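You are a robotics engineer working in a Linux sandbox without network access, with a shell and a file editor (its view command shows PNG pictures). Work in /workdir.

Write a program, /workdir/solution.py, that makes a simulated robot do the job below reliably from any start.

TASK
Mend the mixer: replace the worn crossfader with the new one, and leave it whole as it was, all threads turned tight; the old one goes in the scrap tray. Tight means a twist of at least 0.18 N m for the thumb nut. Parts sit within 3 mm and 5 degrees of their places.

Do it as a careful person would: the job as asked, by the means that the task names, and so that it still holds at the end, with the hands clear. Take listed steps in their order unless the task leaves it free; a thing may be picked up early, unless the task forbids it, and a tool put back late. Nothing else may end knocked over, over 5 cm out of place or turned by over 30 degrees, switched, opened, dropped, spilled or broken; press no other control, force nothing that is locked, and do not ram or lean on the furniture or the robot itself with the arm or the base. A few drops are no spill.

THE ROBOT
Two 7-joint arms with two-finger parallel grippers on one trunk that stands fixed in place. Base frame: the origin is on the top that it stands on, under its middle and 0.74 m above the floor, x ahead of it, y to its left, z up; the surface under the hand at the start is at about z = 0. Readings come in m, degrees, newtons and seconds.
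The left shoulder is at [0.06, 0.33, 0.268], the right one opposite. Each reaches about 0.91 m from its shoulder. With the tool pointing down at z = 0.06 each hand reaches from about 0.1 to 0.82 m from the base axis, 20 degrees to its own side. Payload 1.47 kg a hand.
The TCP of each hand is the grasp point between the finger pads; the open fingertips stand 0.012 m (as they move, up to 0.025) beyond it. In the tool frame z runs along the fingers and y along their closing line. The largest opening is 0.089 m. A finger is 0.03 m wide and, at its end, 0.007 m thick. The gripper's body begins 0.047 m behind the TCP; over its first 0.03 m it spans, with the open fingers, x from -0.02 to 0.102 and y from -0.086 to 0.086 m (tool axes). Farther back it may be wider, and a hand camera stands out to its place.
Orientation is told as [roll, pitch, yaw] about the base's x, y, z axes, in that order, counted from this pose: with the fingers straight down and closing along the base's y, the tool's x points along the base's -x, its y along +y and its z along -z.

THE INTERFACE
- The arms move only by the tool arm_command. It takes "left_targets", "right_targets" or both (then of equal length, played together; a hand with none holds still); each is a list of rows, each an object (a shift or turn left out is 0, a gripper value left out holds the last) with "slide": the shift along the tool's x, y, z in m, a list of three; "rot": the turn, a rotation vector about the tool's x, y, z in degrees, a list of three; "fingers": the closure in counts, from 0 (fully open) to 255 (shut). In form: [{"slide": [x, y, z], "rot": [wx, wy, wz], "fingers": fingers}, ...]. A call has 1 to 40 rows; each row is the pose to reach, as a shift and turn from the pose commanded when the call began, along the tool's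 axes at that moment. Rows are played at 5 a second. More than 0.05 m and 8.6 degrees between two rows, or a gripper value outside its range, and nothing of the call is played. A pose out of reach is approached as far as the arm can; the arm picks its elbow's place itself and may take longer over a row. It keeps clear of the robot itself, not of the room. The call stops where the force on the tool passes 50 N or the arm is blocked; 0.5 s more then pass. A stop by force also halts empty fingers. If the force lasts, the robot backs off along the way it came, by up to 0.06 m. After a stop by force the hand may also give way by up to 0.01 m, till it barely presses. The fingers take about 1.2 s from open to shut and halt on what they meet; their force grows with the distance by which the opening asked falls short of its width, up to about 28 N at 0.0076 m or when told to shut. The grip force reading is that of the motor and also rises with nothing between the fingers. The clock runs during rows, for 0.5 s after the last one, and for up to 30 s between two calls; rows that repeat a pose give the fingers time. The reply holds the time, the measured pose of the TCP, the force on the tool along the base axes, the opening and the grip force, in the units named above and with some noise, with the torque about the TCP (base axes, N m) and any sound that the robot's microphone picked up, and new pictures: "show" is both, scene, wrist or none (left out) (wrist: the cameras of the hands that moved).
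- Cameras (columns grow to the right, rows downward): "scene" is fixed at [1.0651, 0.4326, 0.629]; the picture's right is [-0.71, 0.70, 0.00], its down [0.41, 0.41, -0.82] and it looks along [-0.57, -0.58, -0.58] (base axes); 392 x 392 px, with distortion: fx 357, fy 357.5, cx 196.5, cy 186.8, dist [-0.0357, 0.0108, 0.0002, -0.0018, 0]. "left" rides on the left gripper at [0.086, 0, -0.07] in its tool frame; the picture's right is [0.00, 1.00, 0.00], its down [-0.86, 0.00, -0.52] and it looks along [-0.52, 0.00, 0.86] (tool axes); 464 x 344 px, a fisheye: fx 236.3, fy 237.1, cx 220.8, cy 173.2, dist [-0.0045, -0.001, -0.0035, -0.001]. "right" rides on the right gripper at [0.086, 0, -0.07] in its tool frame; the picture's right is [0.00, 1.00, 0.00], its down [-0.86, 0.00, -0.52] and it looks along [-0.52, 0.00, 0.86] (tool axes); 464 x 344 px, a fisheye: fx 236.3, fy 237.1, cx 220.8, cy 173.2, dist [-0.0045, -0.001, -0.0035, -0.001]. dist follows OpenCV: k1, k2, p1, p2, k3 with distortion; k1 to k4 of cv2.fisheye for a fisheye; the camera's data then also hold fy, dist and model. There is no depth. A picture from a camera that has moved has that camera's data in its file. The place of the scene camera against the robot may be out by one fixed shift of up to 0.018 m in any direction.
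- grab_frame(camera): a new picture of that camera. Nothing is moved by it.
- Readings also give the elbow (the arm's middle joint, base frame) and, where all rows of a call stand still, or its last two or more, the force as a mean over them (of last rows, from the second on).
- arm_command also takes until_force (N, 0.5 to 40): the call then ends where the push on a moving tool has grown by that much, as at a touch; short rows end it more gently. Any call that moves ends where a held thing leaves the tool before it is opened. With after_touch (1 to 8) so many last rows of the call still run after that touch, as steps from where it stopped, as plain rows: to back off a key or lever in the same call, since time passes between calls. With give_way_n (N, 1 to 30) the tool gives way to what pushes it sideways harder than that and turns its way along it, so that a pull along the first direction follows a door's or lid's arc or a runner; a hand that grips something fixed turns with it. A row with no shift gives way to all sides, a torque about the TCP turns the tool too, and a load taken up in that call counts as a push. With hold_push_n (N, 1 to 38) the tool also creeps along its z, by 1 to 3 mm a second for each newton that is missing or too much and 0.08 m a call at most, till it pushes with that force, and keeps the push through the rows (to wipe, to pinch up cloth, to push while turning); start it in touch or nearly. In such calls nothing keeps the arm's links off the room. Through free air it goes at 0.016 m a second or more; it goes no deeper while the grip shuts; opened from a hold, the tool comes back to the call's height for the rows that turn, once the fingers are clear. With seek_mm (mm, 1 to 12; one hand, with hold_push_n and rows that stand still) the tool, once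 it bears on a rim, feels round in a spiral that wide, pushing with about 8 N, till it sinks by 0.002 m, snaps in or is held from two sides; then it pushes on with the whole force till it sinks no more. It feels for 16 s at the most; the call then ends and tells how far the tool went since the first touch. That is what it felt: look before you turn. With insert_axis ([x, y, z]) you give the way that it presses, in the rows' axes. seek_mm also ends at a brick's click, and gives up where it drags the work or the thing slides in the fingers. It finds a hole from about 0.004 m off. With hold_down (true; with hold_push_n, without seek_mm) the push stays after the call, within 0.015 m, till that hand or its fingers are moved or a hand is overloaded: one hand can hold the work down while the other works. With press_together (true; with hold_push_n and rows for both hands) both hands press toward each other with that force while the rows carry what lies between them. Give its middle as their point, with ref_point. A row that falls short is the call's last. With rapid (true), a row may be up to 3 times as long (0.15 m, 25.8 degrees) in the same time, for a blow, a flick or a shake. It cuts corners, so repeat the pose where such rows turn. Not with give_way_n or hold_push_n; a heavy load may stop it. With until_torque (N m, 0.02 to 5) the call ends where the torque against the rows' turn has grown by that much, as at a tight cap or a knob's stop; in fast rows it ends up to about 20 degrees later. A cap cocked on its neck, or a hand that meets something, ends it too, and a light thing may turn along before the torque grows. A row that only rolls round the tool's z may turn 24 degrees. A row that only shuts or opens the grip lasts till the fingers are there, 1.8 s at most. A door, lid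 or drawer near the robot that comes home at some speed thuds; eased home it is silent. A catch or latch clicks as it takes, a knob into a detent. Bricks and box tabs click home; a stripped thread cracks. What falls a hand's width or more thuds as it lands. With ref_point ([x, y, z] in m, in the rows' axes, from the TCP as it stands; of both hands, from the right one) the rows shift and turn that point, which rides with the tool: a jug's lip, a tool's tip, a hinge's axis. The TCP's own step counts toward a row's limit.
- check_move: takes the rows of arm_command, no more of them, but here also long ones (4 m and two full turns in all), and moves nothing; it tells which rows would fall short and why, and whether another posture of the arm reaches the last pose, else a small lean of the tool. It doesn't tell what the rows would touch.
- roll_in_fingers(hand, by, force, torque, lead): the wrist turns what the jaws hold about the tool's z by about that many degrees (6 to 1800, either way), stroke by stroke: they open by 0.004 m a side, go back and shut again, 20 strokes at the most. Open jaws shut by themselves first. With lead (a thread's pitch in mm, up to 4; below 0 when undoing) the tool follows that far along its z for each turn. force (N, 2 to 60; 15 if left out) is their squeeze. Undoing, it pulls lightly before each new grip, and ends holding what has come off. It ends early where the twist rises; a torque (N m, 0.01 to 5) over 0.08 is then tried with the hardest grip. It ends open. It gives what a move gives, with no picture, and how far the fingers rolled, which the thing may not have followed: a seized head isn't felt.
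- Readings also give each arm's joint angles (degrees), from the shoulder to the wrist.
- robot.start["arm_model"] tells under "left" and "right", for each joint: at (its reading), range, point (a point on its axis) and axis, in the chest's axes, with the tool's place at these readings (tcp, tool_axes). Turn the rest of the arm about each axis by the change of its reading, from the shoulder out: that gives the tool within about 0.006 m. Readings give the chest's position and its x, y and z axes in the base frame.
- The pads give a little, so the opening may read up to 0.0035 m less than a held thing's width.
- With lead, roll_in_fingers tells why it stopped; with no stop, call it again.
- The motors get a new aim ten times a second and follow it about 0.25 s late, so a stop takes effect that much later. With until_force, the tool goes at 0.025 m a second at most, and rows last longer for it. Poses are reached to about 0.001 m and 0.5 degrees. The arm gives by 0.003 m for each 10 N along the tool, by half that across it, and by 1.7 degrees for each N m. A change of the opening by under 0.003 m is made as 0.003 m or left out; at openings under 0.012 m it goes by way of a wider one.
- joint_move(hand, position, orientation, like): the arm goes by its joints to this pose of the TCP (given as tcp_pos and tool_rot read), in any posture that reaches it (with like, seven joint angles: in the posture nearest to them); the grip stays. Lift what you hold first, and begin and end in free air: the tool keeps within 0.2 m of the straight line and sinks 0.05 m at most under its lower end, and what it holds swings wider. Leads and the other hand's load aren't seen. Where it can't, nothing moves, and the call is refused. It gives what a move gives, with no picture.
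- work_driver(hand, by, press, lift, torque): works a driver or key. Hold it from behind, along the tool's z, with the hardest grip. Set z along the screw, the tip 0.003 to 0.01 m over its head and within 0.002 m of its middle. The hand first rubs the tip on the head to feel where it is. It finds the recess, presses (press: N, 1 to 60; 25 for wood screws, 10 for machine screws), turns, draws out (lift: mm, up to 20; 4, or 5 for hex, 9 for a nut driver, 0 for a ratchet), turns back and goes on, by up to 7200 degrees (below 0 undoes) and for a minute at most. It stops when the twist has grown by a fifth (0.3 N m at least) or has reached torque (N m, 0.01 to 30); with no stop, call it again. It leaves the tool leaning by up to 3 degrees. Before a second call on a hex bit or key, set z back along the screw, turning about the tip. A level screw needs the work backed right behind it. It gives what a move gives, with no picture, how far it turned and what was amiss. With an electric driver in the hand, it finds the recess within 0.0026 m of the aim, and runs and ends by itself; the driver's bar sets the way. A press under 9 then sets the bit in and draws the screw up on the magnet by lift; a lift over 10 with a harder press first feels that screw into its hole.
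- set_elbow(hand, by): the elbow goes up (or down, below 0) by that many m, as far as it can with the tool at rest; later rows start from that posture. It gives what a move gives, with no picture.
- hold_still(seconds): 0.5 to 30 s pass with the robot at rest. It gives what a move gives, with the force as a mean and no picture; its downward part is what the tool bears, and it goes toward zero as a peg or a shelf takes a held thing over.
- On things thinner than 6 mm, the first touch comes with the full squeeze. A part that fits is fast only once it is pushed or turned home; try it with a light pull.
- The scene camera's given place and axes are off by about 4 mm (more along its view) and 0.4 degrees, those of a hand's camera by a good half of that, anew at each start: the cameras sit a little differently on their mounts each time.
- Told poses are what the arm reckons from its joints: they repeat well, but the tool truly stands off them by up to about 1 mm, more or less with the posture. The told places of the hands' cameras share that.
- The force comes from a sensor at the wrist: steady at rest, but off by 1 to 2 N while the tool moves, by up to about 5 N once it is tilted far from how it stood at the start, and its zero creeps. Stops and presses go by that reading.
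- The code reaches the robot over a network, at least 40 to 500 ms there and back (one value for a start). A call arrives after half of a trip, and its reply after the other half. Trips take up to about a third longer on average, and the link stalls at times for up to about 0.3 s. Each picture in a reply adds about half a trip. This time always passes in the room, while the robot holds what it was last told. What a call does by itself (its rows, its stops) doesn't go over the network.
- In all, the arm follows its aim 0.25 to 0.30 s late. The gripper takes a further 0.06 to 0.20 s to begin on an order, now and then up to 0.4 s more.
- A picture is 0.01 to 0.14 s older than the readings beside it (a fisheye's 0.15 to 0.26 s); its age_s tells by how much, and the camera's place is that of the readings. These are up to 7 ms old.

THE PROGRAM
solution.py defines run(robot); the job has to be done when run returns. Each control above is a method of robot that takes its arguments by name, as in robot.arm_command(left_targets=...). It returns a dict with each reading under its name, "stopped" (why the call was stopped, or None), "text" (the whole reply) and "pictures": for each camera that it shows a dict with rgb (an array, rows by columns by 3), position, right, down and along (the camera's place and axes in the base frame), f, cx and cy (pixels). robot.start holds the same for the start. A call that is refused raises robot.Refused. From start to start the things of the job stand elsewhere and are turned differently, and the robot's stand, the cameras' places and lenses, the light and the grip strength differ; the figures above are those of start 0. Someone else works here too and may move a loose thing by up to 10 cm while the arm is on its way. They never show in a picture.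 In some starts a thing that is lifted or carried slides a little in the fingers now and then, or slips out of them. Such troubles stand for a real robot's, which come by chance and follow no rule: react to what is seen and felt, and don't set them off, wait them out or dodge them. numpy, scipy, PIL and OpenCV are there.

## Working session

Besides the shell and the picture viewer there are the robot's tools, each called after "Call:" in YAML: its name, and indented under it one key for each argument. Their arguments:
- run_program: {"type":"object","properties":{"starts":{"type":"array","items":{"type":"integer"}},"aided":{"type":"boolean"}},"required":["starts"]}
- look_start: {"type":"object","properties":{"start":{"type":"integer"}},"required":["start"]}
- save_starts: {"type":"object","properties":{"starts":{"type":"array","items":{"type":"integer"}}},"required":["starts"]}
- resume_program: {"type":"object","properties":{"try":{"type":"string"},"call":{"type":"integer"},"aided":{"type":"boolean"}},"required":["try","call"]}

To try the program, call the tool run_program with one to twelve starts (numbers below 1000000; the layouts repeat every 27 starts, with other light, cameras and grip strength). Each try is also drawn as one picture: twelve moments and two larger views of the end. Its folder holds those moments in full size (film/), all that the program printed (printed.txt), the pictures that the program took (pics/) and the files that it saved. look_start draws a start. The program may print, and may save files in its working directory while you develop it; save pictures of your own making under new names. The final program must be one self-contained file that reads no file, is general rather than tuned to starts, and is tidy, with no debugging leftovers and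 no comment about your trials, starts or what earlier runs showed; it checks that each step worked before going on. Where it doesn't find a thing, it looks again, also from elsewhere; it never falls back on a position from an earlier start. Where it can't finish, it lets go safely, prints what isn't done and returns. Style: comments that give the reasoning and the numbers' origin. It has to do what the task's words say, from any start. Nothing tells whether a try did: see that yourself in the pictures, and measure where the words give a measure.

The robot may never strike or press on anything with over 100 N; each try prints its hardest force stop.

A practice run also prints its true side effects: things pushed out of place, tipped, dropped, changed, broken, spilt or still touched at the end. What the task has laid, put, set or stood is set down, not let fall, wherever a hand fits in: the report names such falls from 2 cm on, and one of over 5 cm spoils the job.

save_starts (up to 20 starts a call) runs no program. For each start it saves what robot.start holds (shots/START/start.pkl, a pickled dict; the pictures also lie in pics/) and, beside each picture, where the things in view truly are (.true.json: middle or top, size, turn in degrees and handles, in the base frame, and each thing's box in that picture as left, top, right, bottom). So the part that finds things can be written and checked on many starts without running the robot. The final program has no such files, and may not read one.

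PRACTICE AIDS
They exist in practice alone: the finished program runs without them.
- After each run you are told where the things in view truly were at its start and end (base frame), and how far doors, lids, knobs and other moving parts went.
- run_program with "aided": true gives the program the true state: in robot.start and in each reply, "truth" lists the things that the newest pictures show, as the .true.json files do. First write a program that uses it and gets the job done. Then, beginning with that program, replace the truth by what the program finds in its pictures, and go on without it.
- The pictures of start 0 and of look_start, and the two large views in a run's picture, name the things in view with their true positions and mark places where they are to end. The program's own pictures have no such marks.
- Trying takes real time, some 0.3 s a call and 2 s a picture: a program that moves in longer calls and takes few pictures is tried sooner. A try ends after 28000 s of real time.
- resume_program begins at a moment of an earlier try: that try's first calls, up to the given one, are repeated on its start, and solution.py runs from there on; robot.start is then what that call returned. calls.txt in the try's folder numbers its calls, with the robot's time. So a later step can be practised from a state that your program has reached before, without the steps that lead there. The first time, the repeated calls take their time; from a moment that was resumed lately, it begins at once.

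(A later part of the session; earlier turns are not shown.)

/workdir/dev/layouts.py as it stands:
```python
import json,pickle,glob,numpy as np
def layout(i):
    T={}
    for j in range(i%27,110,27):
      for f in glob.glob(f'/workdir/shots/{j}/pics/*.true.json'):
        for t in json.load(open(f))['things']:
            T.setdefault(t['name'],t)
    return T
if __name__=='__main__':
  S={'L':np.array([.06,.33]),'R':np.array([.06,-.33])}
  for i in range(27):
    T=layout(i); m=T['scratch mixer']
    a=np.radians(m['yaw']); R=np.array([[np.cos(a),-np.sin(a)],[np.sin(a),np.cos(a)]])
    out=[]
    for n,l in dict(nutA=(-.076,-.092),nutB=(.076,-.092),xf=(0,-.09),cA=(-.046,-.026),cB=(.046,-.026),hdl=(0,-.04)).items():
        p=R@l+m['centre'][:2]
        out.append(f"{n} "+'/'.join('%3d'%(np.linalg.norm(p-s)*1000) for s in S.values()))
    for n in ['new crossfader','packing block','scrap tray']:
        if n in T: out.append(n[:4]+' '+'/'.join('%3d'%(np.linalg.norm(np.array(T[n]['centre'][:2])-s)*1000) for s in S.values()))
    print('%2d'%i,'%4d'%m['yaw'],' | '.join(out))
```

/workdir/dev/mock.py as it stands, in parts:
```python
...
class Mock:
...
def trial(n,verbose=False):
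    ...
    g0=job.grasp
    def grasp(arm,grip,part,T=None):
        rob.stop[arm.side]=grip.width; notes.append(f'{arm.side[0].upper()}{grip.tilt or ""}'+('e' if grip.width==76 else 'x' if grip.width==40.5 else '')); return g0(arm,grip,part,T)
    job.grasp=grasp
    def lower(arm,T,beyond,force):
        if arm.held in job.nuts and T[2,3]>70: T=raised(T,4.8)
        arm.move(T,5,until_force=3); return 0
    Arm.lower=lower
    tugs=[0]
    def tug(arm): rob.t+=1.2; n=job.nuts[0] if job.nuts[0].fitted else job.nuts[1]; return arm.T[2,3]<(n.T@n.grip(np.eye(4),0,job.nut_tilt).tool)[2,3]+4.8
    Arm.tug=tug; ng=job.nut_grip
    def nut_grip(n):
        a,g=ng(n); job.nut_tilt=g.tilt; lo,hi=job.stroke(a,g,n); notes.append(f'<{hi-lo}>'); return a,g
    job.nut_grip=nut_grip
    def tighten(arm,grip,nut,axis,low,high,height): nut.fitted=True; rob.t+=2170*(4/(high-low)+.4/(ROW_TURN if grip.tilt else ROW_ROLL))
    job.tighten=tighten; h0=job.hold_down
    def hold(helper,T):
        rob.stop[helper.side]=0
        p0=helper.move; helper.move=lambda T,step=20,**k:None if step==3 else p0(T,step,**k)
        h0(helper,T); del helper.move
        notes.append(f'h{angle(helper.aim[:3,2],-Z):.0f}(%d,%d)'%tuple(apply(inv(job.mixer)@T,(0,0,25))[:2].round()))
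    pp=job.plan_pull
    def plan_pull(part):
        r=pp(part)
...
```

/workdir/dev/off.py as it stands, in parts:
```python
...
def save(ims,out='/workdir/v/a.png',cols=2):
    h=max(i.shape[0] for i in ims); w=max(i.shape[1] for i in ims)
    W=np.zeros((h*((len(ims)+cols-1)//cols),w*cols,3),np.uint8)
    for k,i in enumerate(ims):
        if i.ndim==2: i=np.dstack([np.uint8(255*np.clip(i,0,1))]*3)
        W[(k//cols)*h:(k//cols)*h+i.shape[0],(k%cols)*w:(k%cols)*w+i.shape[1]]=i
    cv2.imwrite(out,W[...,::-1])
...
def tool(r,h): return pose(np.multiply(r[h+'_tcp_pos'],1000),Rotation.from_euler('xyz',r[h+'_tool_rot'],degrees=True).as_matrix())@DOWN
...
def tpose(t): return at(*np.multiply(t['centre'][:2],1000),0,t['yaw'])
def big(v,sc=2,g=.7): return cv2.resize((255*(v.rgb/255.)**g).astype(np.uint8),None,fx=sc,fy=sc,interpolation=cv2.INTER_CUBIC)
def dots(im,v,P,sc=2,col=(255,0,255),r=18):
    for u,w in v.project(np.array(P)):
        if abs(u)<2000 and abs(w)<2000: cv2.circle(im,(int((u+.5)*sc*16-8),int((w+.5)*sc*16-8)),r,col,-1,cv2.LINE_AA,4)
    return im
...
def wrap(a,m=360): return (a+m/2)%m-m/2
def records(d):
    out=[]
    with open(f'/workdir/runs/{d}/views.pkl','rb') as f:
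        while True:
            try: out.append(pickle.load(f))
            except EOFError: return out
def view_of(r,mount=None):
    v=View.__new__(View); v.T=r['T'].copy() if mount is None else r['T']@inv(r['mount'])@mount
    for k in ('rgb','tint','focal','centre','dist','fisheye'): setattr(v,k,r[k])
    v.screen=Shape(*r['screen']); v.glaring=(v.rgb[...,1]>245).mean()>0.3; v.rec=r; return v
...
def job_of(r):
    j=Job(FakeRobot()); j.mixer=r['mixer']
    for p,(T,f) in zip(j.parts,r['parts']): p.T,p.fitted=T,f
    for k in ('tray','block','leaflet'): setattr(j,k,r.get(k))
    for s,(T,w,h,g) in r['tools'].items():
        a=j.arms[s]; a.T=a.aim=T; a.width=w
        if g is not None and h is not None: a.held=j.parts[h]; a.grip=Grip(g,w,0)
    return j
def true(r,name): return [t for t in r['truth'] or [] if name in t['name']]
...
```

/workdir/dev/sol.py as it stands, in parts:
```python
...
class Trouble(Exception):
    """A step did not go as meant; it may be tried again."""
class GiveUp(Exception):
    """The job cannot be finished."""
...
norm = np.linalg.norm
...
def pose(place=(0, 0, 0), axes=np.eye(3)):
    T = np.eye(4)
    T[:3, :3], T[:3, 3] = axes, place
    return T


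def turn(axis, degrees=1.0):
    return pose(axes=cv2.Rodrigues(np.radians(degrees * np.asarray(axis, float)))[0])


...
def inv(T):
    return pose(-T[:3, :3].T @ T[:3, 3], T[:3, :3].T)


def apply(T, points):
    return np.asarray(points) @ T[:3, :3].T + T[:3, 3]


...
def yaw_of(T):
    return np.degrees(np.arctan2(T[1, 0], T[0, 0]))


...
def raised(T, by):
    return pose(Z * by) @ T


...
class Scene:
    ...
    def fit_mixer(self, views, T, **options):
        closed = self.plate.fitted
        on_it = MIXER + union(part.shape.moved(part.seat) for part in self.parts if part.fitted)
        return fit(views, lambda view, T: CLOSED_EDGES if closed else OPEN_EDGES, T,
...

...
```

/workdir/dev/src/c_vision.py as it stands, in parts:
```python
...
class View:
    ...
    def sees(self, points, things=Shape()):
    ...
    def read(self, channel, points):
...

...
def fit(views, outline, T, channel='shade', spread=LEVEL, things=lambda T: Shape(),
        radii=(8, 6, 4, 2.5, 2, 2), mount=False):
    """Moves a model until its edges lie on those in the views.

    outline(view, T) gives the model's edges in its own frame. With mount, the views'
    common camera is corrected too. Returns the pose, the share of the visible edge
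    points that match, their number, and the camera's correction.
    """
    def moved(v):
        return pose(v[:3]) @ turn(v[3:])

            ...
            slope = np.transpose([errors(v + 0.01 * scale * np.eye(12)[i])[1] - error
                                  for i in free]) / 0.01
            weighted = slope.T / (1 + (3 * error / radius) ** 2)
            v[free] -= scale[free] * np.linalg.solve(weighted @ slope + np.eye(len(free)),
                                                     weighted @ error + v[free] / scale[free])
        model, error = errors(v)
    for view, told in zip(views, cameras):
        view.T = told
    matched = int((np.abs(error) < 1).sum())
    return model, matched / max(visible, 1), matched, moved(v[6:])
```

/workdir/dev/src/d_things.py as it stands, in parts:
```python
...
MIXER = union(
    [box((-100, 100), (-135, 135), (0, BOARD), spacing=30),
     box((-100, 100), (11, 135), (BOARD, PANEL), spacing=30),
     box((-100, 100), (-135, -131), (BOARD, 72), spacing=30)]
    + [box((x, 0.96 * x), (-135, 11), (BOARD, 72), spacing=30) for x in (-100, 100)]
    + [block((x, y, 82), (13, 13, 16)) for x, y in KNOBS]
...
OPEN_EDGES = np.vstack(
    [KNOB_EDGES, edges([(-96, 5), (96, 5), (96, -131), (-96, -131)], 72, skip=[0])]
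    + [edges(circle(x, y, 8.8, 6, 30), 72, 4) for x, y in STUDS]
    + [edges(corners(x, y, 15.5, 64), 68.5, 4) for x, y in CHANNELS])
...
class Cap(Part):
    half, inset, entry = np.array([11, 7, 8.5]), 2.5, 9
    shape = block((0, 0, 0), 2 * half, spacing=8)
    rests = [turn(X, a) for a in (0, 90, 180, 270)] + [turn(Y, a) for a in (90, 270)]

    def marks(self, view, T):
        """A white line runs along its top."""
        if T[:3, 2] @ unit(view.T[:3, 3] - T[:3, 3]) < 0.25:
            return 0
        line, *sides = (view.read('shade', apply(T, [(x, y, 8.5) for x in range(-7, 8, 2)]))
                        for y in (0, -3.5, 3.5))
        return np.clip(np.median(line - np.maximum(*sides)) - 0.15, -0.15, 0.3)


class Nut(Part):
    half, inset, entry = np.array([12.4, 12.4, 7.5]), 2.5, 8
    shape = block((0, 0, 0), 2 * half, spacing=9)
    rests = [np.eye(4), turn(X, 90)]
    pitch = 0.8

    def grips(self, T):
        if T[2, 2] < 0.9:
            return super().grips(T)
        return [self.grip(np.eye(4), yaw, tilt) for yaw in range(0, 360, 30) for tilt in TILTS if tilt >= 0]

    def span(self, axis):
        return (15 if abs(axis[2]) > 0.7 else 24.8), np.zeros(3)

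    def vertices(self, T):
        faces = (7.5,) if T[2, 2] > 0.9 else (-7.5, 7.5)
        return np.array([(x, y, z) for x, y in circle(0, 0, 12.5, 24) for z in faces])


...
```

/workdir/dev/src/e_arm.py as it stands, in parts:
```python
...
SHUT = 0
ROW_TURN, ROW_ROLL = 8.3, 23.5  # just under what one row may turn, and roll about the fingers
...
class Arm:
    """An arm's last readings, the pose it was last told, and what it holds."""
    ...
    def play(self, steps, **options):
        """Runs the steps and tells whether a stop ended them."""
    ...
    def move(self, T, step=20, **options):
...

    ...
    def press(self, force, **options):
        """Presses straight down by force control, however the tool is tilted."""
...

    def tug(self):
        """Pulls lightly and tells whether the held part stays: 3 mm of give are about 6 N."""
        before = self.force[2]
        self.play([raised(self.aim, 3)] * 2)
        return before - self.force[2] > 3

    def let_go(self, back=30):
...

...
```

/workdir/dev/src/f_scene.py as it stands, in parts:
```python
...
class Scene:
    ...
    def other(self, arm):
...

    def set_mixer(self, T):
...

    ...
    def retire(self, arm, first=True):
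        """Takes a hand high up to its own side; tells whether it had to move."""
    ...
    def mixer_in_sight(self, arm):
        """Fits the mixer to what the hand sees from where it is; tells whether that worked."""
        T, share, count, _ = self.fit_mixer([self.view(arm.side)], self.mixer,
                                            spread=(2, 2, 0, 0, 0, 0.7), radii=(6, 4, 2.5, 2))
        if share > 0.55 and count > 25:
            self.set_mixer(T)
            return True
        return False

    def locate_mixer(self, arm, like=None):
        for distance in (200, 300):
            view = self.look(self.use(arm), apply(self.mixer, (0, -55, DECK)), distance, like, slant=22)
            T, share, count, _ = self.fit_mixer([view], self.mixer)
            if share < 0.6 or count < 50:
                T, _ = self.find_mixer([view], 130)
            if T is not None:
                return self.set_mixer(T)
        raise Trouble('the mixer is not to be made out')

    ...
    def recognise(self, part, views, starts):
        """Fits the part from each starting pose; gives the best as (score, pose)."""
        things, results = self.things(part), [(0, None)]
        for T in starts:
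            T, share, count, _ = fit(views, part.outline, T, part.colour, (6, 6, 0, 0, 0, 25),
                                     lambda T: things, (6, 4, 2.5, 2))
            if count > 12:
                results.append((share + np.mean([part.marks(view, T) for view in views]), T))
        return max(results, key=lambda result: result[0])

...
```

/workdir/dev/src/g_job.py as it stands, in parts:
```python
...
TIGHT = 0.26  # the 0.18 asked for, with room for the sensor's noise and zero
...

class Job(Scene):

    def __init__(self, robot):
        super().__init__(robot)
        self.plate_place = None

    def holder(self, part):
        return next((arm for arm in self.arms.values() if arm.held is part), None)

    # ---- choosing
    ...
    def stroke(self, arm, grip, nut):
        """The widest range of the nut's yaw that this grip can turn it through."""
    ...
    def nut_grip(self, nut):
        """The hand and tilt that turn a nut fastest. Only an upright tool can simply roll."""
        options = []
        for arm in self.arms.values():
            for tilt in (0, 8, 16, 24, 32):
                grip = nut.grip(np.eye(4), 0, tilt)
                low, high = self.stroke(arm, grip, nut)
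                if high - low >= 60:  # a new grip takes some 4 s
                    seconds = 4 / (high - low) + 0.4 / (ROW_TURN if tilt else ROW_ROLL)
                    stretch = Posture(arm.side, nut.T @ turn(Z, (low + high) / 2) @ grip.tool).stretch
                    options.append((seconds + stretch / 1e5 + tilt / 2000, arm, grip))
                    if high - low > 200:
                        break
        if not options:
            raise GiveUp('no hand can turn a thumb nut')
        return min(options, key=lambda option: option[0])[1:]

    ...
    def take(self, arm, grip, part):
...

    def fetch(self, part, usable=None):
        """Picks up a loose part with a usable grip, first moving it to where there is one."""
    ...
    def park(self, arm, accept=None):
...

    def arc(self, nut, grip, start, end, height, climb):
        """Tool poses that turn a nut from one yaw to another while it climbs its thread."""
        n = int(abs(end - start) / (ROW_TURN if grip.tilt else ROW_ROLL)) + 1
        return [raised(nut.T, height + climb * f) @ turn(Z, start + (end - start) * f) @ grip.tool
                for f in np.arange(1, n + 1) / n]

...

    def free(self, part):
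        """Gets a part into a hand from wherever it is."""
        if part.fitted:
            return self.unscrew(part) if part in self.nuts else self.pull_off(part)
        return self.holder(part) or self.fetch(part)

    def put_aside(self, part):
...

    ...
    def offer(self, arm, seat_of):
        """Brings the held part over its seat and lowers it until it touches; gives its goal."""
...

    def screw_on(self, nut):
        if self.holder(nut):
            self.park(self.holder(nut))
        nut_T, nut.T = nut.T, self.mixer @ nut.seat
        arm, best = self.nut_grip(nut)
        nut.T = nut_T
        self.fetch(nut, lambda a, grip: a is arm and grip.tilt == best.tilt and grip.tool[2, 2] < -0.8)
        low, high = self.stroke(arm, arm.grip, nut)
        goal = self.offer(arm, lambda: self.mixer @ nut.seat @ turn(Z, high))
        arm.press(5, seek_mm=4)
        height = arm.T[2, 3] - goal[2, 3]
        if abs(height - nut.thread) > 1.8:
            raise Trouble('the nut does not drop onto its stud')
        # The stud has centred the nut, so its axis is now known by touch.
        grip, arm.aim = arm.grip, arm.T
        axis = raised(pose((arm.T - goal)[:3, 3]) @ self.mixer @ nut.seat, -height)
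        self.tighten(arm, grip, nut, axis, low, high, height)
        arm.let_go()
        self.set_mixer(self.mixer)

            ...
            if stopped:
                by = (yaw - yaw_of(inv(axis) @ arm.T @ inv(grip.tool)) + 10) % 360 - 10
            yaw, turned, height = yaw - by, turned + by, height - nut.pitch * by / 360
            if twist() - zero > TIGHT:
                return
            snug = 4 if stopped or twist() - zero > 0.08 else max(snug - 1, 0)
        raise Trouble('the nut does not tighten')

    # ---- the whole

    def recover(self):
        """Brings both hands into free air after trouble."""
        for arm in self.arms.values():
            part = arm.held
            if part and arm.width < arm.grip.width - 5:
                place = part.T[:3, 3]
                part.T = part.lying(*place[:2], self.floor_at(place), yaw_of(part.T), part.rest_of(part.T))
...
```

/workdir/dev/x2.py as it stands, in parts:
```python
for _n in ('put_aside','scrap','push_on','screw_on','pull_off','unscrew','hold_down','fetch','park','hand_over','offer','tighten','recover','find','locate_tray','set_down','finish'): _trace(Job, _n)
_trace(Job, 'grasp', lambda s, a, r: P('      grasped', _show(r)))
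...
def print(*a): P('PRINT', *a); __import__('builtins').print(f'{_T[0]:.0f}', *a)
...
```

View /workdir/v/a.png

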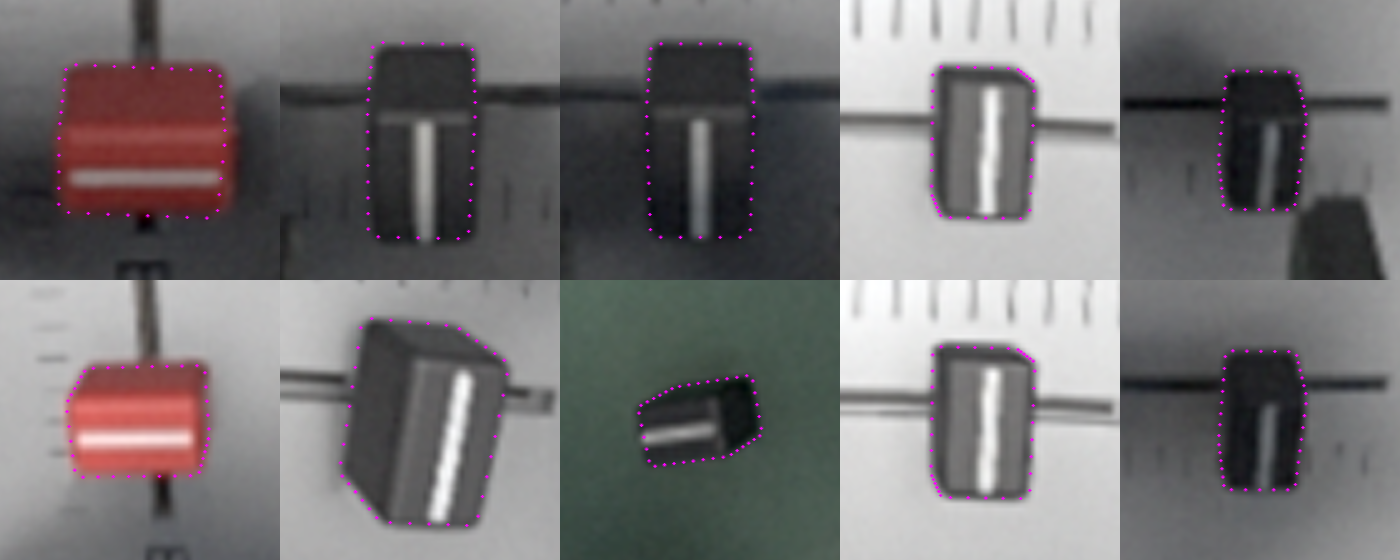

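```bash
cd /workdir; python3 - <<'E'
p='dev/src/d_things.py'; s=open(p).read()
s=s.replace("    half, inset, entry = np.array([11, 7, 8.5]), 2.5, 9\n","    half, inset, entry, rounding = np.array([11, 7, 8.5]), 2.5, 9, 0.6\n")
s=s.replace("    pitch = 0.8\n","""    climb, thread = 0.8 / 360, 6 * 360  # per degree; the stud holds six turns
    undone = 0  # degrees from tight

    def tool_at(self, grip, yaw, more=0):
        \"\"\"The tool's pose on the nut as it stands on its thread, or when undone by more.\"\"\"
        return raised(self.T, (self.undone + more) * self.climb) @ turn(Z, yaw) @ grip.tool
""")
open(p,'w').write(s)

p='dev/src/c_vision.py'; s=open(p).read()
s=s.replace("radii=(8, 6, 4, 2.5, 2, 2), mount=False):","radii=(8, 6, 4, 2.5, 2, 2), mount=False, within=1):")
s=s.replace("(np.abs(error) < 1).sum()","(np.abs(error) < within).sum()")
open(p,'w').write(s)

p='dev/src/f_scene.py'; s=open(p).read()
s=s.replace("lambda T: things, (6, 4, 2.5, 2))","lambda T: things, (6, 4, 2.5, 2.5), within=1.4)")
s=s.replace("if share < 0.6 or count < 50:","if share < 0.5 or count < 50:").replace("if share > 0.55 and count > 25:","if share > 0.5 and count > 25:")
open(p,'w').write(s)

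p='dev/src/e_arm.py'; s=open(p).read()
s=s.replace('''3 mm of give are about 6 N."""
        before = self.force[2]
        self.play([raised(self.aim, 3)] * 2)
        return before - self.force[2] > 3''','''4 mm of give are about 7 N."""
        before = self.force[2]
        self.play([raised(self.aim, 4)] * 2)
        return before - self.force[2] > 2.7''')
open(p,'w').write(s)

p='dev/src/g_job.py'; s=open(p).read()
a=s.index("    def arc(self, nut"); b=s.index("    def free(self, part):")
s=s[:a]+'''    def turn_nut(self, arm, grip, nut, start, end, slowly=False, **options):
        """Turns the nut from one yaw towards another along its thread; gives the yaw reached."""
        yaws = sweep_yaws(start, end, ROW_TURN if slowly or grip.tilt else ROW_ROLL)
        if arm.play([nut.tool_at(grip, yaw, yaw - start) for yaw in yaws], **options):
            middle = (start + end) / 2
            end = middle + yaw_of(inv(nut.T @ turn(Z, middle)) @ arm.T @ inv(grip.tool))
        nut.undone += end - start
        return end

    def regrip(self, arm, grip, nut, start, end):
        yaws = sweep_yaws(start, end, ROW_TURN if grip.tilt else ROW_ROLL)
        stopped = arm.play([grip.opening] + [nut.tool_at(grip, yaw) for yaw in yaws] + [SHUT])
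        if stopped or abs(arm.width - grip.width) > 3:
            raise Trouble('the nut is no longer between the fingers')

    def grasp_nut(self, nut, undoing):
        """Takes hold of a nut on its stud at one end of the stroke; gives hand, grip and stroke."""
        arm, grip = self.nut_grip(nut)
        self.retire(self.other(arm))
        self.locate_mixer(arm, nut.tool_at(grip, self.stroke(arm, grip, nut)[0 if undoing else 1]))
        low, high = self.stroke(arm, grip, nut)
        self.grasp(arm, grip, nut, lambda: nut.tool_at(grip, low if undoing else high) @ inv(grip.tool))
        return arm, grip, low, high

    def unscrew(self, nut):
        arm, grip, low, high = self.grasp_nut(nut, undoing=True)
        while nut.undone < 2 * nut.thread:
            yaw = self.turn_nut(arm, grip, nut, low, high)
            if nut.undone > nut.thread - 100 and not arm.tug():
                if not arm.move(raised(nut.tool_at(grip, yaw), 14), 3, until_force=6):
                    self.take(arm, grip, nut)
                    arm.move(raised(arm.aim, 18), 10)
                    return arm
            self.regrip(arm, grip, nut, yaw, low)
        raise GiveUp('a thumb nut does not come off')

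'''+s[b:]
a=s.index("    def screw_on(self, nut):"); b=s.index("    # ---- the whole")
s=s[:a]+'''    def start_nut(self, nut):
        """Sets a nut on its stud; gives hand, grip and stroke, the nut held at the stroke's end."""
        arm, best = self.nut_grip(nut)
        self.fetch(nut, lambda a, grip: a is arm and grip.tilt == best.tilt and grip.tool[2, 2] < -0.8)
        grip, (low, high) = arm.grip, self.stroke(arm, arm.grip, nut)
        goal = raised(self.offer(arm, lambda: self.mixer @ nut.seat @ turn(Z, high)), nut.thread * nut.climb)
        if arm.T[2, 3] - goal[2, 3] > 1.4:  # it stands on the stud's tip, 2.7 mm above the thread
            arm.press(5, seek_mm=4)
        if abs(arm.T[2, 3] - goal[2, 3]) > 2:
            raise Trouble('the nut does not drop onto its stud')
        # The stud has centred the nut, so its axis is now known by touch.
        nut.T = pose((arm.T - goal)[:3, 3] - 0.3 * Z) @ self.mixer @ nut.seat
        nut.fitted, nut.undone, arm.held, arm.grip = True, nut.thread, None, None
        return arm, grip, low, high

    def screw_on(self, nut):
        def twist():  # about the stud, which a tilted tool's TCP lies beside
            return (arm.torque + np.cross(arm.T[:3, 3] - nut.T[:3, 3], arm.force) / 1000)[2]

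        if self.holder(nut):  # it would not go on as it was held
            self.park(self.holder(nut))
        arm, grip, low, high = self.grasp_nut(nut, undoing=False) if nut.fitted else self.start_nut(nut)
        yaw, zero, snug = high, twist(), False
        while twist() - zero < TIGHT:
            if nut.undone < -nut.thread / 2:  # the thread has not caught
                nut.fitted = False
                raise Trouble('the nut does not tighten')
            if yaw - low < 10:
                self.regrip(arm, grip, nut, yaw, high)
                yaw, zero = high, twist()
            if snug:  # the twist now grows by 0.012 N m a degree
                yaw = self.turn_nut(arm, grip, nut, yaw, yaw - 4)
            else:
                slowly = nut.undone - (yaw - low) < 200
                yaw = self.turn_nut(arm, grip, nut, yaw, low, slowly, until_torque=0.1)
            snug = twist() - zero > 0.06
        arm.let_go()
        if nut.undone > nut.thread / 3:
            self.put_aside(nut)
            raise Trouble('the nut jammed high on its thread')
        nut.undone = 0
        self.set_mixer(self.mixer)

'''+s[b:]
s=s.replace("nut.T @ turn(Z, (low + high) / 2) @ grip.tool).stretch","seat @ turn(Z, (low + high) / 2) @ grip.tool).stretch")
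s=s.replace('''Only an upright tool can simply roll."""
        options = []''','''Only an upright tool can simply roll."""
        seat, options = self.mixer @ nut.seat, []''')
s=s.replace("self.grasp(arm, grip, nut, lambda: nut.tool_at(grip, low if undoing else high) @ inv(grip.tool))","self.grasp(arm, grip, nut, nut.tool_at(grip, low if undoing else high) @ inv(grip.tool))")
s=s.replace('''class Job(Scene):
''','''def sweep_yaws(start, end, step):
    """A row may roll far only if it does nothing else, so the yaws begin at the start."""
    return np.linspace(start, end, int(abs(end - start) / step) + 2)


class Job(Scene):
''')
open(p,'w').write(s)
p='dev/mock.py'; s=open(p).read()
a=s.index("    tugs=[0]"); b=s.index("    def nut_grip(n):")
s=s[:a]+"    Arm.tug=lambda arm:False; ng=job.nut_grip\n"+s[b:]
a=s.index("    def tighten("); b=s.index("h0=job.hold_down")
s=s[:a]+'''    tn=job.turn_nut
    def turn_nut(arm,grip,nut,a,b,*r,**k):
        y=tn(arm,grip,nut,a,b,*r,**k)
        if b<a and nut.undone<0: arm.torque=Z*.4
        return y
    job.turn_nut=turn_nut; '''+s[b:]
open(p,'w').write(s)
E
sed -i "s/'offer','tighten',/'offer','start_nut','grasp_nut',/" dev/x2.py
dev/build.sh dev/harness.py dev/x2.py; OMP_NUM_THREADS=1 python3 dev/mock.py 4 0
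```

```text
4 ok 1037s cpu 18 | h20(-28,25) L8|h35(0,55) L8|L|<80> L24|<270> L|L|h20(-28,25) L8 Re @460,-279,89|Re L8 @460,-279,89|L|<80> L24|<270> L|L|L-8|L-8
0 ok 801s cpu 23 | h20(0,25) L|h35(0,55) L|h35(0,55) L|<270> L|<270> L|L|h20(0,25) L Re @460,-210,89|Re L @459,-210,89|L|<270> L|<270> L|R|L|L
```

Call:
run_program:
  starts: [29,31,38,50]
  aided: true

```text
start 29: the program ran to its end; ended at 707 s after 259 calls; force stops 0; side effects: none; picture: runs/015_start29/film.png
truly, at the start (base frame, m): scratch mixer middle [0.574, 0.269, 0.045], turned 59.0 degrees; fader plate middle [0.627, 0.237, 0.085], turned 59.0 degrees; new crossfader middle [0.745, -0.188, 0.009], turned -63.0 degrees; thumb nut middle [0.614, 0.157, 0.082], turned 59.0 degrees; thumb nut middle [0.692, 0.287, 0.082], turned 59.0 degrees; channel fader cap middle [0.573, 0.216, 0.086], turned 59.0 degrees; channel fader cap middle [0.62, 0.295, 0.086], turned 59.0 degrees; crossfader cap middle [0.652, 0.223, 0.086], turned 59.0 degrees; scrap top [0.565, -0.05, 0.004], turned 70.0 degrees; leaflet middle [0.284, 0.155, 0.133], turned 89.0 degrees; scrap tray middle [0.565, -0.05, 0.015], turned 70.0 degrees; packing block middle [0.7, -0.09, 0.007], turned 90.0 degrees
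truly, at the end (base frame, m): scratch mixer middle [0.574, 0.27, 0.045], turned 60.0 degrees; fader plate middle [0.672, 0.471, 0.013], turned 149.0 degrees; new crossfader middle [0.745, -0.188, 0.009], turned -63.0 degrees; thumb nut middle [0.47, 0.041, 0.008], turned -74.0 degrees; thumb nut middle [0.49, 0.582, 0.008], turned -35.0 degrees; channel fader cap middle [0.531, 0.53, 0.009], turned 59.0 degrees; channel fader cap middle [0.562, 0.589, 0.009], turned 59.0 degrees; crossfader cap middle [0.531, 0.1, 0.009], turned 44.0 degrees; worn crossfader middle [0.652, 0.225, 0.063], turned 60.0 degrees; scrap top [0.565, -0.05, 0.004], turned 70.0 degrees
511 Trying again: the fingers did not close on the worn crossfader
562 Trying again: the fingers did not close on the worn crossfader
608 Trying again: the fingers did not close on the worn crossfader
651 Trying again: the mixer is not where it was
693 Stopped: the mixer is not where it was. Not done: put the worn crossfader in the tray; fit the new crossfader; put the plate back; tighten a thumb nut; tighten a thumb nut; put a channel fader cap back; put a channel fader cap back; put a crossfader cap back

start 31: the program ran to its end; ended at 824 s after 307 calls; force stops 0; side effects: none; picture: runs/015_start31/film.png
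truly, at the start (base frame, m): scratch mixer middle [0.658, 0.056, 0.045], turned 119.0 degrees; fader plate middle [0.712, 0.085, 0.085], turned 119.0 degrees; new crossfader middle [0.558, -0.146, 0.009], turned 18.0 degrees; thumb nut middle [0.775, 0.033, 0.082], turned 119.0 degrees; thumb nut middle [0.702, 0.167, 0.082], turned 119.0 degrees; channel fader cap middle [0.702, 0.028, 0.086], turned 119.0 degrees; channel fader cap middle [0.658, 0.109, 0.086], turned 119.0 degrees; crossfader cap middle [0.737, 0.099, 0.086], turned 119.0 degrees; scrap top [0.55, -0.31, 0.004], turned 90.0 degrees; leaflet middle [0.288, -0.024, 0.133], turned 83.0 degrees; scrap tray middle [0.55, -0.31, 0.015], turned 90.0 degrees
truly, at the end (base frame, m): scratch mixer middle [0.657, 0.057, 0.045], turned 119.0 degrees; fader plate middle [0.602, 0.279, 0.013], turned 29.0 degrees; new crossfader middle [0.558, -0.146, 0.009], turned 18.0 degrees; thumb nut middle [0.502, -0.088, 0.008], turned -163.0 degrees; channel fader cap middle [0.51, 0.388, 0.009], turned 89.0 degrees; channel fader cap middle [0.57, 0.408, 0.009], turned 119.0 degrees; crossfader cap middle [0.499, 0.168, 0.009], turned 59.0 degrees; worn crossfader middle [0.467, 0.498, 0.024], turned -58.0 degrees; scrap top [0.55, -0.31, 0.004], turned 90.0 degrees
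629 Trying again: the worn crossfader does not come off
705 Trying again: the fingers did not close on the worn crossfader
734 Trying again: the fingers did not close on the worn crossfader
762 Trying again: the fingers did not close on the worn crossfader
791 Stopped: the fingers did not close on the worn crossfader. Not done: put the worn crossfader in the tray; fit the new crossfader; put the plate back; tighten a thumb nut; tighten a thumb nut; put a channel fader cap back; put a channel fader cap back; put a crossfader cap back

start 38: the program ran to its end; ended at 627 s after 266 calls; force stops 0; side effects: none; picture: runs/015_start38/film.png
truly, at the start (base frame, m): scratch mixer middle [0.609, 0.136, 0.045], turned 57.0 degrees; fader plate middle [0.661, 0.103, 0.085], turned 57.0 degrees; new crossfader middle [0.724, -0.145, 0.013], turned -114.0 degrees; thumb nut middle [0.646, 0.023, 0.082], turned 57.0 degrees; thumb nut middle [0.728, 0.151, 0.082], turned 57.0 degrees; channel fader cap middle [0.606, 0.084, 0.086], turned 57.0 degrees; channel fader cap middle [0.656, 0.161, 0.086], turned 57.0 degrees; crossfader cap middle [0.685, 0.088, 0.086], turned 57.0 degrees; scrap top [0.55, -0.21, 0.004], turned 90.0 degrees; leaflet middle [0.295, -0.074, 0.133], turned 84.0 degrees; scrap tray middle [0.55, -0.21, 0.015], turned 90.0 degrees; packing block middle [0.695, -0.105, 0.007], turned 77.0 degrees
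truly, at the end (base frame, m): scratch mixer middle [0.609, 0.136, 0.045], turned 57.0 degrees; fader plate middle [0.69, 0.361, 0.013], turned 147.0 degrees; new crossfader middle [0.724, -0.145, 0.013], turned -114.0 degrees; thumb nut middle [0.567, -0.042, 0.008], turned 77.0 degrees; thumb nut middle [0.511, -0.01, 0.008], turned -77.0 degrees; channel fader cap middle [0.591, 0.48, 0.009], turned 57.0 degrees; channel fader cap middle [0.652, 0.53, 0.009], turned 57.0 degrees; crossfader cap middle [0.551, 0.431, 0.009], turned 57.0 degrees; worn crossfader middle [0.685, 0.088, 0.063], turned 57.0 degrees; scrap top [0.55, -0.21, 0.004], turned 90.0 degrees
398 Trying again: the thumb nut slipped from the fingers
468 Trying again: the mixer is not where it was
497 Trying again: the mixer is not where it was
534 Trying again: the mixer is not where it was
577 Trying again: the fingers did not close on the worn crossfader
615 Stopped: the mixer is not where it was. Not done: put the worn crossfader in the tray; fit the new crossfader; put the plate back; tighten a thumb nut; tighten a thumb nut; put a channel fader cap back; put a channel fader cap back; put a crossfader cap back

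start 50: the program ran to its end; ended at 615 s after 262 calls; force stops 0; side effects: none; picture: runs/015_start50/film.png
truly, at the start (base frame, m): scratch mixer middle [0.58, 0.197, 0.045], turned 121.0 degrees; fader plate middle [0.633, 0.229, 0.085], turned 121.0 degrees; new crossfader middle [0.768, -0.192, 0.009], turned -14.0 degrees; thumb nut middle [0.698, 0.179, 0.082], turned 121.0 degrees; thumb nut middle [0.62, 0.309, 0.082], turned 121.0 degrees; channel fader cap middle [0.626, 0.171, 0.086], turned 121.0 degrees; channel fader cap middle [0.579, 0.25, 0.086], turned 121.0 degrees; crossfader cap middle [0.658, 0.243, 0.086], turned 121.0 degrees; scrap top [0.55, -0.11, 0.004], turned 90.0 degrees; leaflet middle [0.266, 0.253, 0.133], turned 92.0 degrees; scrap tray middle [0.55, -0.11, 0.015], turned 90.0 degrees; packing block middle [0.7, -0.09, 0.007], turned 90.0 degrees
truly, at the end (base frame, m): scratch mixer middle [0.58, 0.197, 0.045], turned 121.0 degrees; fader plate middle [0.541, 0.43, 0.013], turned -149.0 degrees; new crossfader middle [0.768, -0.192, 0.009], turned -14.0 degrees; thumb nut middle [0.631, 0.031, 0.008], turned -28.0 degrees; thumb nut middle [0.64, 0.571, 0.008], turned 27.0 degrees; channel fader cap middle [0.67, 0.511, 0.009], turned 121.0 degrees; channel fader cap middle [0.501, 0.56, 0.009], turned 16.0 degrees; crossfader cap middle [0.71, 0.38, 0.009], turned 121.0 degrees; worn crossfader middle [0.657, 0.244, 0.063], turned 121.0 degrees; scrap top [0.55, -0.11, 0.004], turned 90.0 degrees; leaflet middle [0.266, 0.253, 0.133], turned 92.0 degrees
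437 Trying again: the mixer is not where it was
479 Trying again: the fingers did not close on the worn crossfader
522 Trying again: the fingers did not close on the worn crossfader
566 Trying again: the fingers did not close on the worn crossfader
602 Stopped: the mixer is not where it was. Not done: put the worn crossfader in the tray; fit the new crossfader; put the plate back; tighten a thumb nut; tighten a thumb nut; put a channel fader cap back; put a channel fader cap back; put a crossfader cap back
```

```bash
cd /workdir; tail -qn1 runs/015*/log.txt
```

```text
 707 END real 817.9353718757629 cpu 32.122512937
 824 END real 970.3936750888824 cpu 32.937990864
 627 END real 710.3303532600403 cpu 40.658955612
 615 END real 681.8598535060883 cpu 35.386091449
```

```bash
cd /workdir; cat > dev/lg.sh <<'E'
#!/bin/bash
# lg.sh run from to [grep -v pattern]
awk -v a=$2 -v b=$3 '$1>=a && $1<=b' /workdir/runs/$1/log.txt | grep -v "TRUE scr\|picture\|sweep\|^ *[0-9]* ! ${4:+\\|$4}" | sed "s/; the commanded pose[^[]*//; s/'insert_axis': '', //; s/the [a-z]* tool went since the first touch/went/; s/it sank and bears again, or is held from two sides/SANK/; s/np.float64//; s/ up (0.00 0.00 1.00)//; s/  */ /g" | cut -c1-${W:-190}
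E
chmod +x dev/lg.sh; dev/lg.sh 015_start29 488 511; echo; dev/lg.sh 015_start31 600 705 "view"; grep "  mixer" runs/015*/log.txt | awk '{print $1,$2,$(NF-2),$NF}' | sed 's/runs.015_//; s/.log.txt://' | awk '$3<0.62' | tr '\n' ';'
```

```text
 492 #174 r 24r (509.7 200.1 133.6) (0 20 -90) F(0.6 -0.9 -0.3) Tz 0.03 w0.0 j7 -50 
 495 #175 r 13r (509.9 200.6 102.9) (0 20 -90) F(0.5 -1.5 0.2) Tz 0.05 w0.0 j7 -51 {'until_force': 4} row 12: TOUCH
 497 #176 r 2r (510.0 200.8 103.0) (0 20 -90) F(0.2 -1.6 4.1) Tz 0.05 w0.0 j7 -51 
 498 #177 r 2r (510.3 201.0 103.0) (0 20 -90) F(-2.2 -4.3 9.5) Tz 0.05 w0.0 j7 -51 
 499 #178 r 1r (510.3 201.0 103.0) (0 20 -90) F(-3.2 -5.7 12.0) Tz 0.04 w0.0 j7 -51 
 501 #179 l 6r (651.5 225.5 102.9) (-0 0 150) F(0.1 0.0 0.5) Tz 0.01 w24.3 j7 -21 
 504 #180 l 1r (651.2 225.4 102.5) (-0 0 150) F(0.0 -0.1 0.3) Tz 0.00 w88.8 j7 -21 
 505 #181 l 1r (651.1 225.4 102.5) (-0 0 150) F(0.0 -0.1 0.3) Tz 0.01 w88.8 j7 -21 
 505 view 22 left
 505 mixer (572.9 270.8 0.0) yaw 59.7 share 0.52 n 76 
 505 > grasp left grip(w76 (0.0 0.0 11.2) z(0.00 0.00 -1.00)) worn crossfader
 507 #183 l 1r (651.1 225.4 102.5) (-0 0 150) F(0.2 0.0 0.3) Tz 0.01 w88.8 j7 -21 
 509 #184 l 7r (650.9 225.8 68.0) (-0 0 150) F(0.1 -0.2 0.2) Tz 0.00 w88.8 j7 -21 {'until_force': 6} 
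 511 #185 l 1r (650.8 225.2 68.6) (0 0 150) F(-0.8 -2.2 0.3) Tz 0.22 w86.1 j7 -21 
 511 PRINT Trying again: the fingers did not close on the worn crossfader
 511 > recover

 604 #213 r 22r (643.4 13.8 131.9) (-20 0 161) F(0.2 1.3 0.0) Tz -0.01 w0.0 j7 43 
 607 #214 r 13r (643.7 13.4 99.7) (-20 0 161) F(0.0 1.2 1.0) Tz 0.00 w0.0 j7 43 {'until_force': 4} row 12: TOUCH
 608 #215 r 2r (644.2 13.6 99.7) (-20 0 161) F(-2.1 -0.1 5.9) Tz 0.02 w0.0 j7 42 
 609 #216 r 2r (644.7 14.0 99.8) (-20 0 161) F(-3.1 -1.2 10.8) Tz 0.05 w0.0 j7 42 
 610 #217 r 1r (644.7 14.0 99.8) (-20 0 161) F(-4.6 -2.1 13.6) Tz 0.05 w0.0 j7 42 
 612 #218 l 4r (731.4 107.7 112.8) (-0 8 119) F(0.2 -0.1 0.9) Tz 0.01 w24.5 j7 -41 
 613 #219 l 1r (731.2 108.0 111.5) (-0 8 119) F(0.2 0.0 0.5) Tz 0.00 w32.5 j7 -41 
 614 #220 l 1r (731.2 108.0 111.4) (-0 8 119) F(0.2 0.2 0.4) Tz 0.00 w32.5 j7 -41 
 615 #221 l 1r (729.9 108.1 112.9) (0 8 119) F(0.1 0.0 0.6) Tz 0.01 w32.5 j7 -41 
 615 mixer (654.8 58.7 0.0) yaw 119.3 share 0.64 n 71 
 615 > grasp left grip(w18 (1.9 0.0 21.5) z(-0.14 0.00 -0.99)) worn crossfader
 616 #223 l 1r (729.9 107.8 112.7) (0 8 119) F(0.1 0.0 0.3) Tz 0.01 w32.5 j7 -41 
 617 #224 l 1r (730.6 108.9 111.8) (0 8 119) F(0.1 0.1 0.7) Tz 0.01 w32.5 j7 -42 
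 619 #225 l 7r (732.6 104.6 78.5) (-0 8 119) F(0.2 0.0 0.6) Tz 0.01 w32.5 j7 -41 {'until_force': 6} 
 621 #226 l 1r (732.7 105.3 78.1) (-0 8 119) F(1.6 0.6 0.4) Tz 0.00 w18.0 j7 -41 
 621 grasped grip(w18 (2.5 0.0 21.1) z(-0.14 0.00 -0.99))
 623 #227 l 9r (734.9 105.9 80.0) (3 5 120) F(2.1 1.6 -17.8) Tz 0.03 w18.0 j7 -42 {'give_way_n': 2} 
 625 #228 l 7r (735.5 105.7 87.6) (3 6 120) F(-18.4 8.2 9.0) Tz 0.03 w18.0 j7 -42 [('heard', 'pop')]
 628 #229 l 1r (737.4 103.5 93.1) (2 7 119) F(0.1 0.1 0.0) Tz 0.01 w31.9 j7 -42 
 629 #230 l 3r (736.4 109.2 107.1) (3 6 120) F(0.3 0.2 0.5) Tz 0.00 w31.9 j7 -42 
 629 PRINT Trying again: the worn crossfader does not come off
 629 > recover
 630 #231 l 1r (736.7 108.9 107.5) (2 6 119) F(0.3 0.0 0.3) Tz 0.00 w45.9 j7 -42 
 632 #232 l 3r (736.1 112.5 137.5) (3 6 119) F(0.1 -0.1 0.3) Tz 0.01 w45.9 j7 -42 
 634 #233 r 5r (642.9 14.2 124.0) (-20 0 161) F(0.4 1.4 0.2) Tz -0.02 w0.0 j7 43 
 640 #234 r 23r (338.0 -498.1 377.3) (-0 0 180) F(0.1 0.8 -0.2) Tz -0.01 w0.0 j7 -26 
 640 > scrap worn crossfader
 640 > pull_off worn crossfader
 640 > locate_mixer left (735.6 103.2 79.5) yaw 29.0 up (0.09 -0.03 -1.00)
 645 #235 l 14r (693.6 75.7 186.4) (-2 6 -151) F(0.2 0.0 0.2) Tz 0.01 w45.9 j7 53 
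 645 mixer (654.5 56.3 0.0) yaw 119.1 share 0.65 n 114 
 645 > hold_down right (643.5 11.6 99.7) yaw -19.2 up (-0.00 -0.34 -0.94)
 652 #237 r 22r (643.6 10.4 130.7) (-20 -0 161) F(0.3 1.6 0.4) Tz -0.02 w0.0 j7 44 
 655 #238 r 13r (644.3 9.8 100.1) (-20 -0 161) F(0.2 1.3 1.2) Tz -0.01 w0.0 j7 44 {'until_force': 4} row 12: TOUCH
 656 #239 r 2r (644.4 9.9 100.1) (-20 0 161) F(-1.2 1.1 5.4) Tz -0.02 w0.0 j7 44 
 657 #240 r 2r (644.8 10.0 100.0) (-20 0 161) F(-3.3 -1.4 11.4) Tz 0.00 w0.0 j7 44 
 658 #241 r 1r (644.8 10.0 100.0) (-20 0 161) F(-3.8 -1.5 13.0) Tz 0.03 w0.0 j7 44 
 660 #242 l 1r (693.3 75.7 186.7) (-2 6 -151) F(0.1 0.1 0.2) Tz 0.01 w31.9 j7 52 
 663 #243 l 14r (730.3 105.4 112.4) (-0 8 119) F(-0.1 0.1 0.3) Tz 0.02 w31.9 j7 -41 
 664 #244 l 1r (730.4 105.1 112.9) (-0 8 119) F(-0.1 -0.1 0.6) Tz 0.03 w31.9 j7 -41 
 665 #245 l 1r (729.6 105.6 112.0) (0 8 119) F(0.0 0.0 0.6) Tz 0.02 w31.9 j7 -41 
 665 mixer (654.9 59.3 0.0) yaw 119.5 share 0.68 n 70 
 665 > grasp left grip(w18 (1.9 0.0 21.5) z(-0.14 0.00 -0.99)) worn crossfader
 666 #247 l 1r (729.8 109.8 112.1) (0 8 119) F(0.0 -0.2 0.3) Tz 0.02 w31.9 j7 -41 
 668 #248 l 7r (732.3 105.4 78.0) (0 8 119) F(0.0 0.0 0.5) Tz 0.02 w31.9 j7 -41 {'until_force': 6} 
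 670 #249 l 1r (732.3 105.6 78.1) (0 8 119) F(0.5 0.6 0.6) Tz 0.01 w18.0 j7 -41 
 670 grasped grip(w18 (2.1 0.0 21.1) z(-0.14 0.00 -0.99))
 672 #250 l 9r (732.4 105.5 102.3) (0 8 119) F(0.1 0.1 -0.2) Tz 0.02 w18.0 j7 -41 {'give_way_n': 2} 
 674 #251 l 2r (732.0 105.7 121.0) (0 8 119) F(0.1 -0.1 -0.2) Tz 0.01 w18.0 j7 -41 
 676 #252 r 5r (643.2 11.5 124.0) (-20 -0 161) F(0.5 1.5 0.1) Tz -0.01 w0.0 j7 45 
 682 #253 r 23r (340.2 -498.1 379.8) (0 0 -180) F(0.1 0.9 0.0) Tz 0.00 w0.0 j7 -27 
 682 > hand_over left function
 689 #254 l 24r (393.9 -270.8 107.9) (32 7 154) F(-0.1 0.1 0.0) Tz 0.05 w18.0 j7 11 
 690 #255 l 1r (394.1 -270.6 108.0) (32 7 154) F(0.0 0.0 0.0) Tz 0.04 w18.0 j7 11 
 690 #256 l 1r (393.9 -268.8 107.8) (33 7 154) F(-0.1 0.1 0.1) Tz 0.04 w18.0 j7 10 
 697 #257 r 24r (354.0 -339.9 133.4) (-0 -58 60) F(0.6 4.0 0.0) Tz -0.18 w0.0 j7 35 
 699 #258 r 1r (354.4 -340.2 133.8) (-0 -58 60) F(0.7 4.1 -0.1) Tz -0.18 w88.7 j7 35 
 699 > grasp right grip(w76 (0.0 13.2 0.0) z(0.00 -1.00 -0.00)) worn crossfader
 700 #259 r 3r (370.0 -313.1 114.8) (-0 -58 60) F(0.7 4.0 0.1) Tz -0.17 w88.7 j7 32 
 703 #260 r 7r (384.7 -291.2 97.5) (-1 -58 60) F(-0.9 -0.6 2.4) Tz -0.39 w89.3 j7 28 {'until_force': 6} 
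 705 #261 r 1r (381.6 -291.2 98.9) (-2 -58 60) F(-9.7 -0.8 8.3) Tz -0.59 w47.1 j7 28 
 705 PRINT Trying again: the fingers did not close on the worn crossfader
 705 > recover
start29 192 0.61 122;start29 505 0.52 76;start29 555 0.53 77;start29 602 0.57 83;start29 625 0.60 144;start29 651 0.48 71;start29 693 0.47 68;start38 32 -1.1)(-0.28 -0.02);start38 164 0.57 106;start38 180 0.61 115;start38 468 0.44 58;start38 482 0.56 134;start38 497 0.41 55;start38 510 0.55 133;start38 534 0.45 60;start38 547 0.56 135;start38 570 0.53 69;start38 590 0.51 122;start38 615 0.40 53;start50 47 -3.0)(0.13 -0.01);start50 47 -2.8)(0.09 0.02);start50 61 0.56 132;start50 412 0.56 107;start50 437 0.47 70;start50 474 0.60 87;start50 517 0.54 79;start50 535 0.58 140;start50 560 0.57 84;start50 602 0.47 68;
```

```bash
cd /workdir; cat > v/t6.py <<'E'
import sys; sys.path.insert(0,'/workdir/dev')
from off import *
C=[]
for d in sorted(glob.glob('runs/01[4-5]*')):
  d=d[5:]
  for k,r in enumerate(records(d)):
    j=job_of(r)
    if r['cam']!='scene' and not j.plate.fitted and true(r,'mixer'):
        v=view_of(r); T=tpose(true(r,'mixer')[0])
        if norm(v.T[:3,3]-apply(T,(0,-60,75)))<260 and not any(a.held is j.plate for a in j.arms.values()): C.append((d,k,v,j,T))
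ims=[]
for d,k,v,j,T in C:
    F,share,n,_=j.fit_mixer([v],T); print(d,k,round(share,2),n,(F-T)[:2,3].round(1),round(wrap(yaw_of(F)-yaw_of(T)),1),end='; ')
    P=apply(F,OPEN_EDGES[:,:3]); ims.append(dots(big(v,1.5),v,P[v.sees(P,MIXER.moved(F))],1.5,r=12))
save([ims[int(i)] for i in sys.argv[1:]])
E
python3 v/t6.py 0 7 19 28
```

```text
014_start0 24 0.77 158 [-1.4 -1. ] 0.6; 014_start0 25 0.61 82 [-1.3 -1.4] 0.5; 014_start0 28 0.75 110 [-1.7 -0.3] 0.6; 014_start0 29 0.66 97 [-1.6 -0.3] 0.7; 014_start0 30 0.68 144 [-2.  -0.8] 0.7; 015_start29 21 0.62 119 [-0.5  1. ] -0.5; 015_start29 22 0.48 69 [-1.1  0.8] -0.3; 015_start29 23 0.66 158 [-0.2  0.8] -0.4; 015_start29 24 0.53 78 [-0.8  0.7] -0.2; 015_start29 25 0.66 159 [-0.2  1.1] -0.4; 015_start29 26 0.54 78 [-1.1  0.8] -0.4; 015_start29 27 0.61 147 [-0.6  1. ] -0.4; 015_start29 28 0.47 69 [-0.8  0.7] -0.4; 015_start29 29 0.61 147 [-0.3  0.7] -0.5; 015_start29 30 0.48 70 [-1.   0.7] -0.3; 015_start31 21 0.72 138 [-2.1  1.1] 0.2; 015_start31 22 0.63 69 [-2.2  1.7] 0.4; 015_start31 23 0.64 112 [-2.5 -0.7] 0.1; 015_start31 24 0.67 69 [-2.1  2.4] 0.5; 015_start38 23 0.6 113 [0.1 0.8] 0.2; 015_start38 24 0.43 57 [-0.4  0.7] 0.1; 015_start38 25 0.58 139 [-0.2  0.5] 0.2; 015_start38 26 0.39 52 [-0.4  0.7] 0.2; 015_start38 27 0.56 134 [-0.2  0.5] 0.2; 015_start38 28 0.43 57 [-0.4  0.7] 0.5; 015_start38 29 0.55 131 [0.1 1. ] 0.2; 015_start38 30 0.48 63 [-0.8  0.7] 0.3; 015_start38 31 0.5 121 [-1.7  0.4] 0.1; 015_start38 32 0.44 58 [-0.4  1.2] 0.2; 015_start50 21 0.53 100 [-0.4 -0.8] -0.4; 015_start50 22 0.45 66 [-0.5 -0.2] 0.0; 015_start50 23 0.6 144 [-1.6  1.5] -0.0; 015_start50 24 0.6 88 [-0.3 -0.1] -0.2; 015_start50 25 0.7 167 [-0.3 -0.1] -0.2; 015_start50 26 0.53 77 [-0.6 -0.3] -0.1; 015_start50 27 0.58 140 [-1.5  0.5] -0.2;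 015_start50 28 0.52 77 [-0.6 -0.2] -0.1; 015_start50 29 0.67 161 [-1.1  0.9] 0.0; 015_start50 30 0.5 72 [-1.  -0.2] -0.2; 
```

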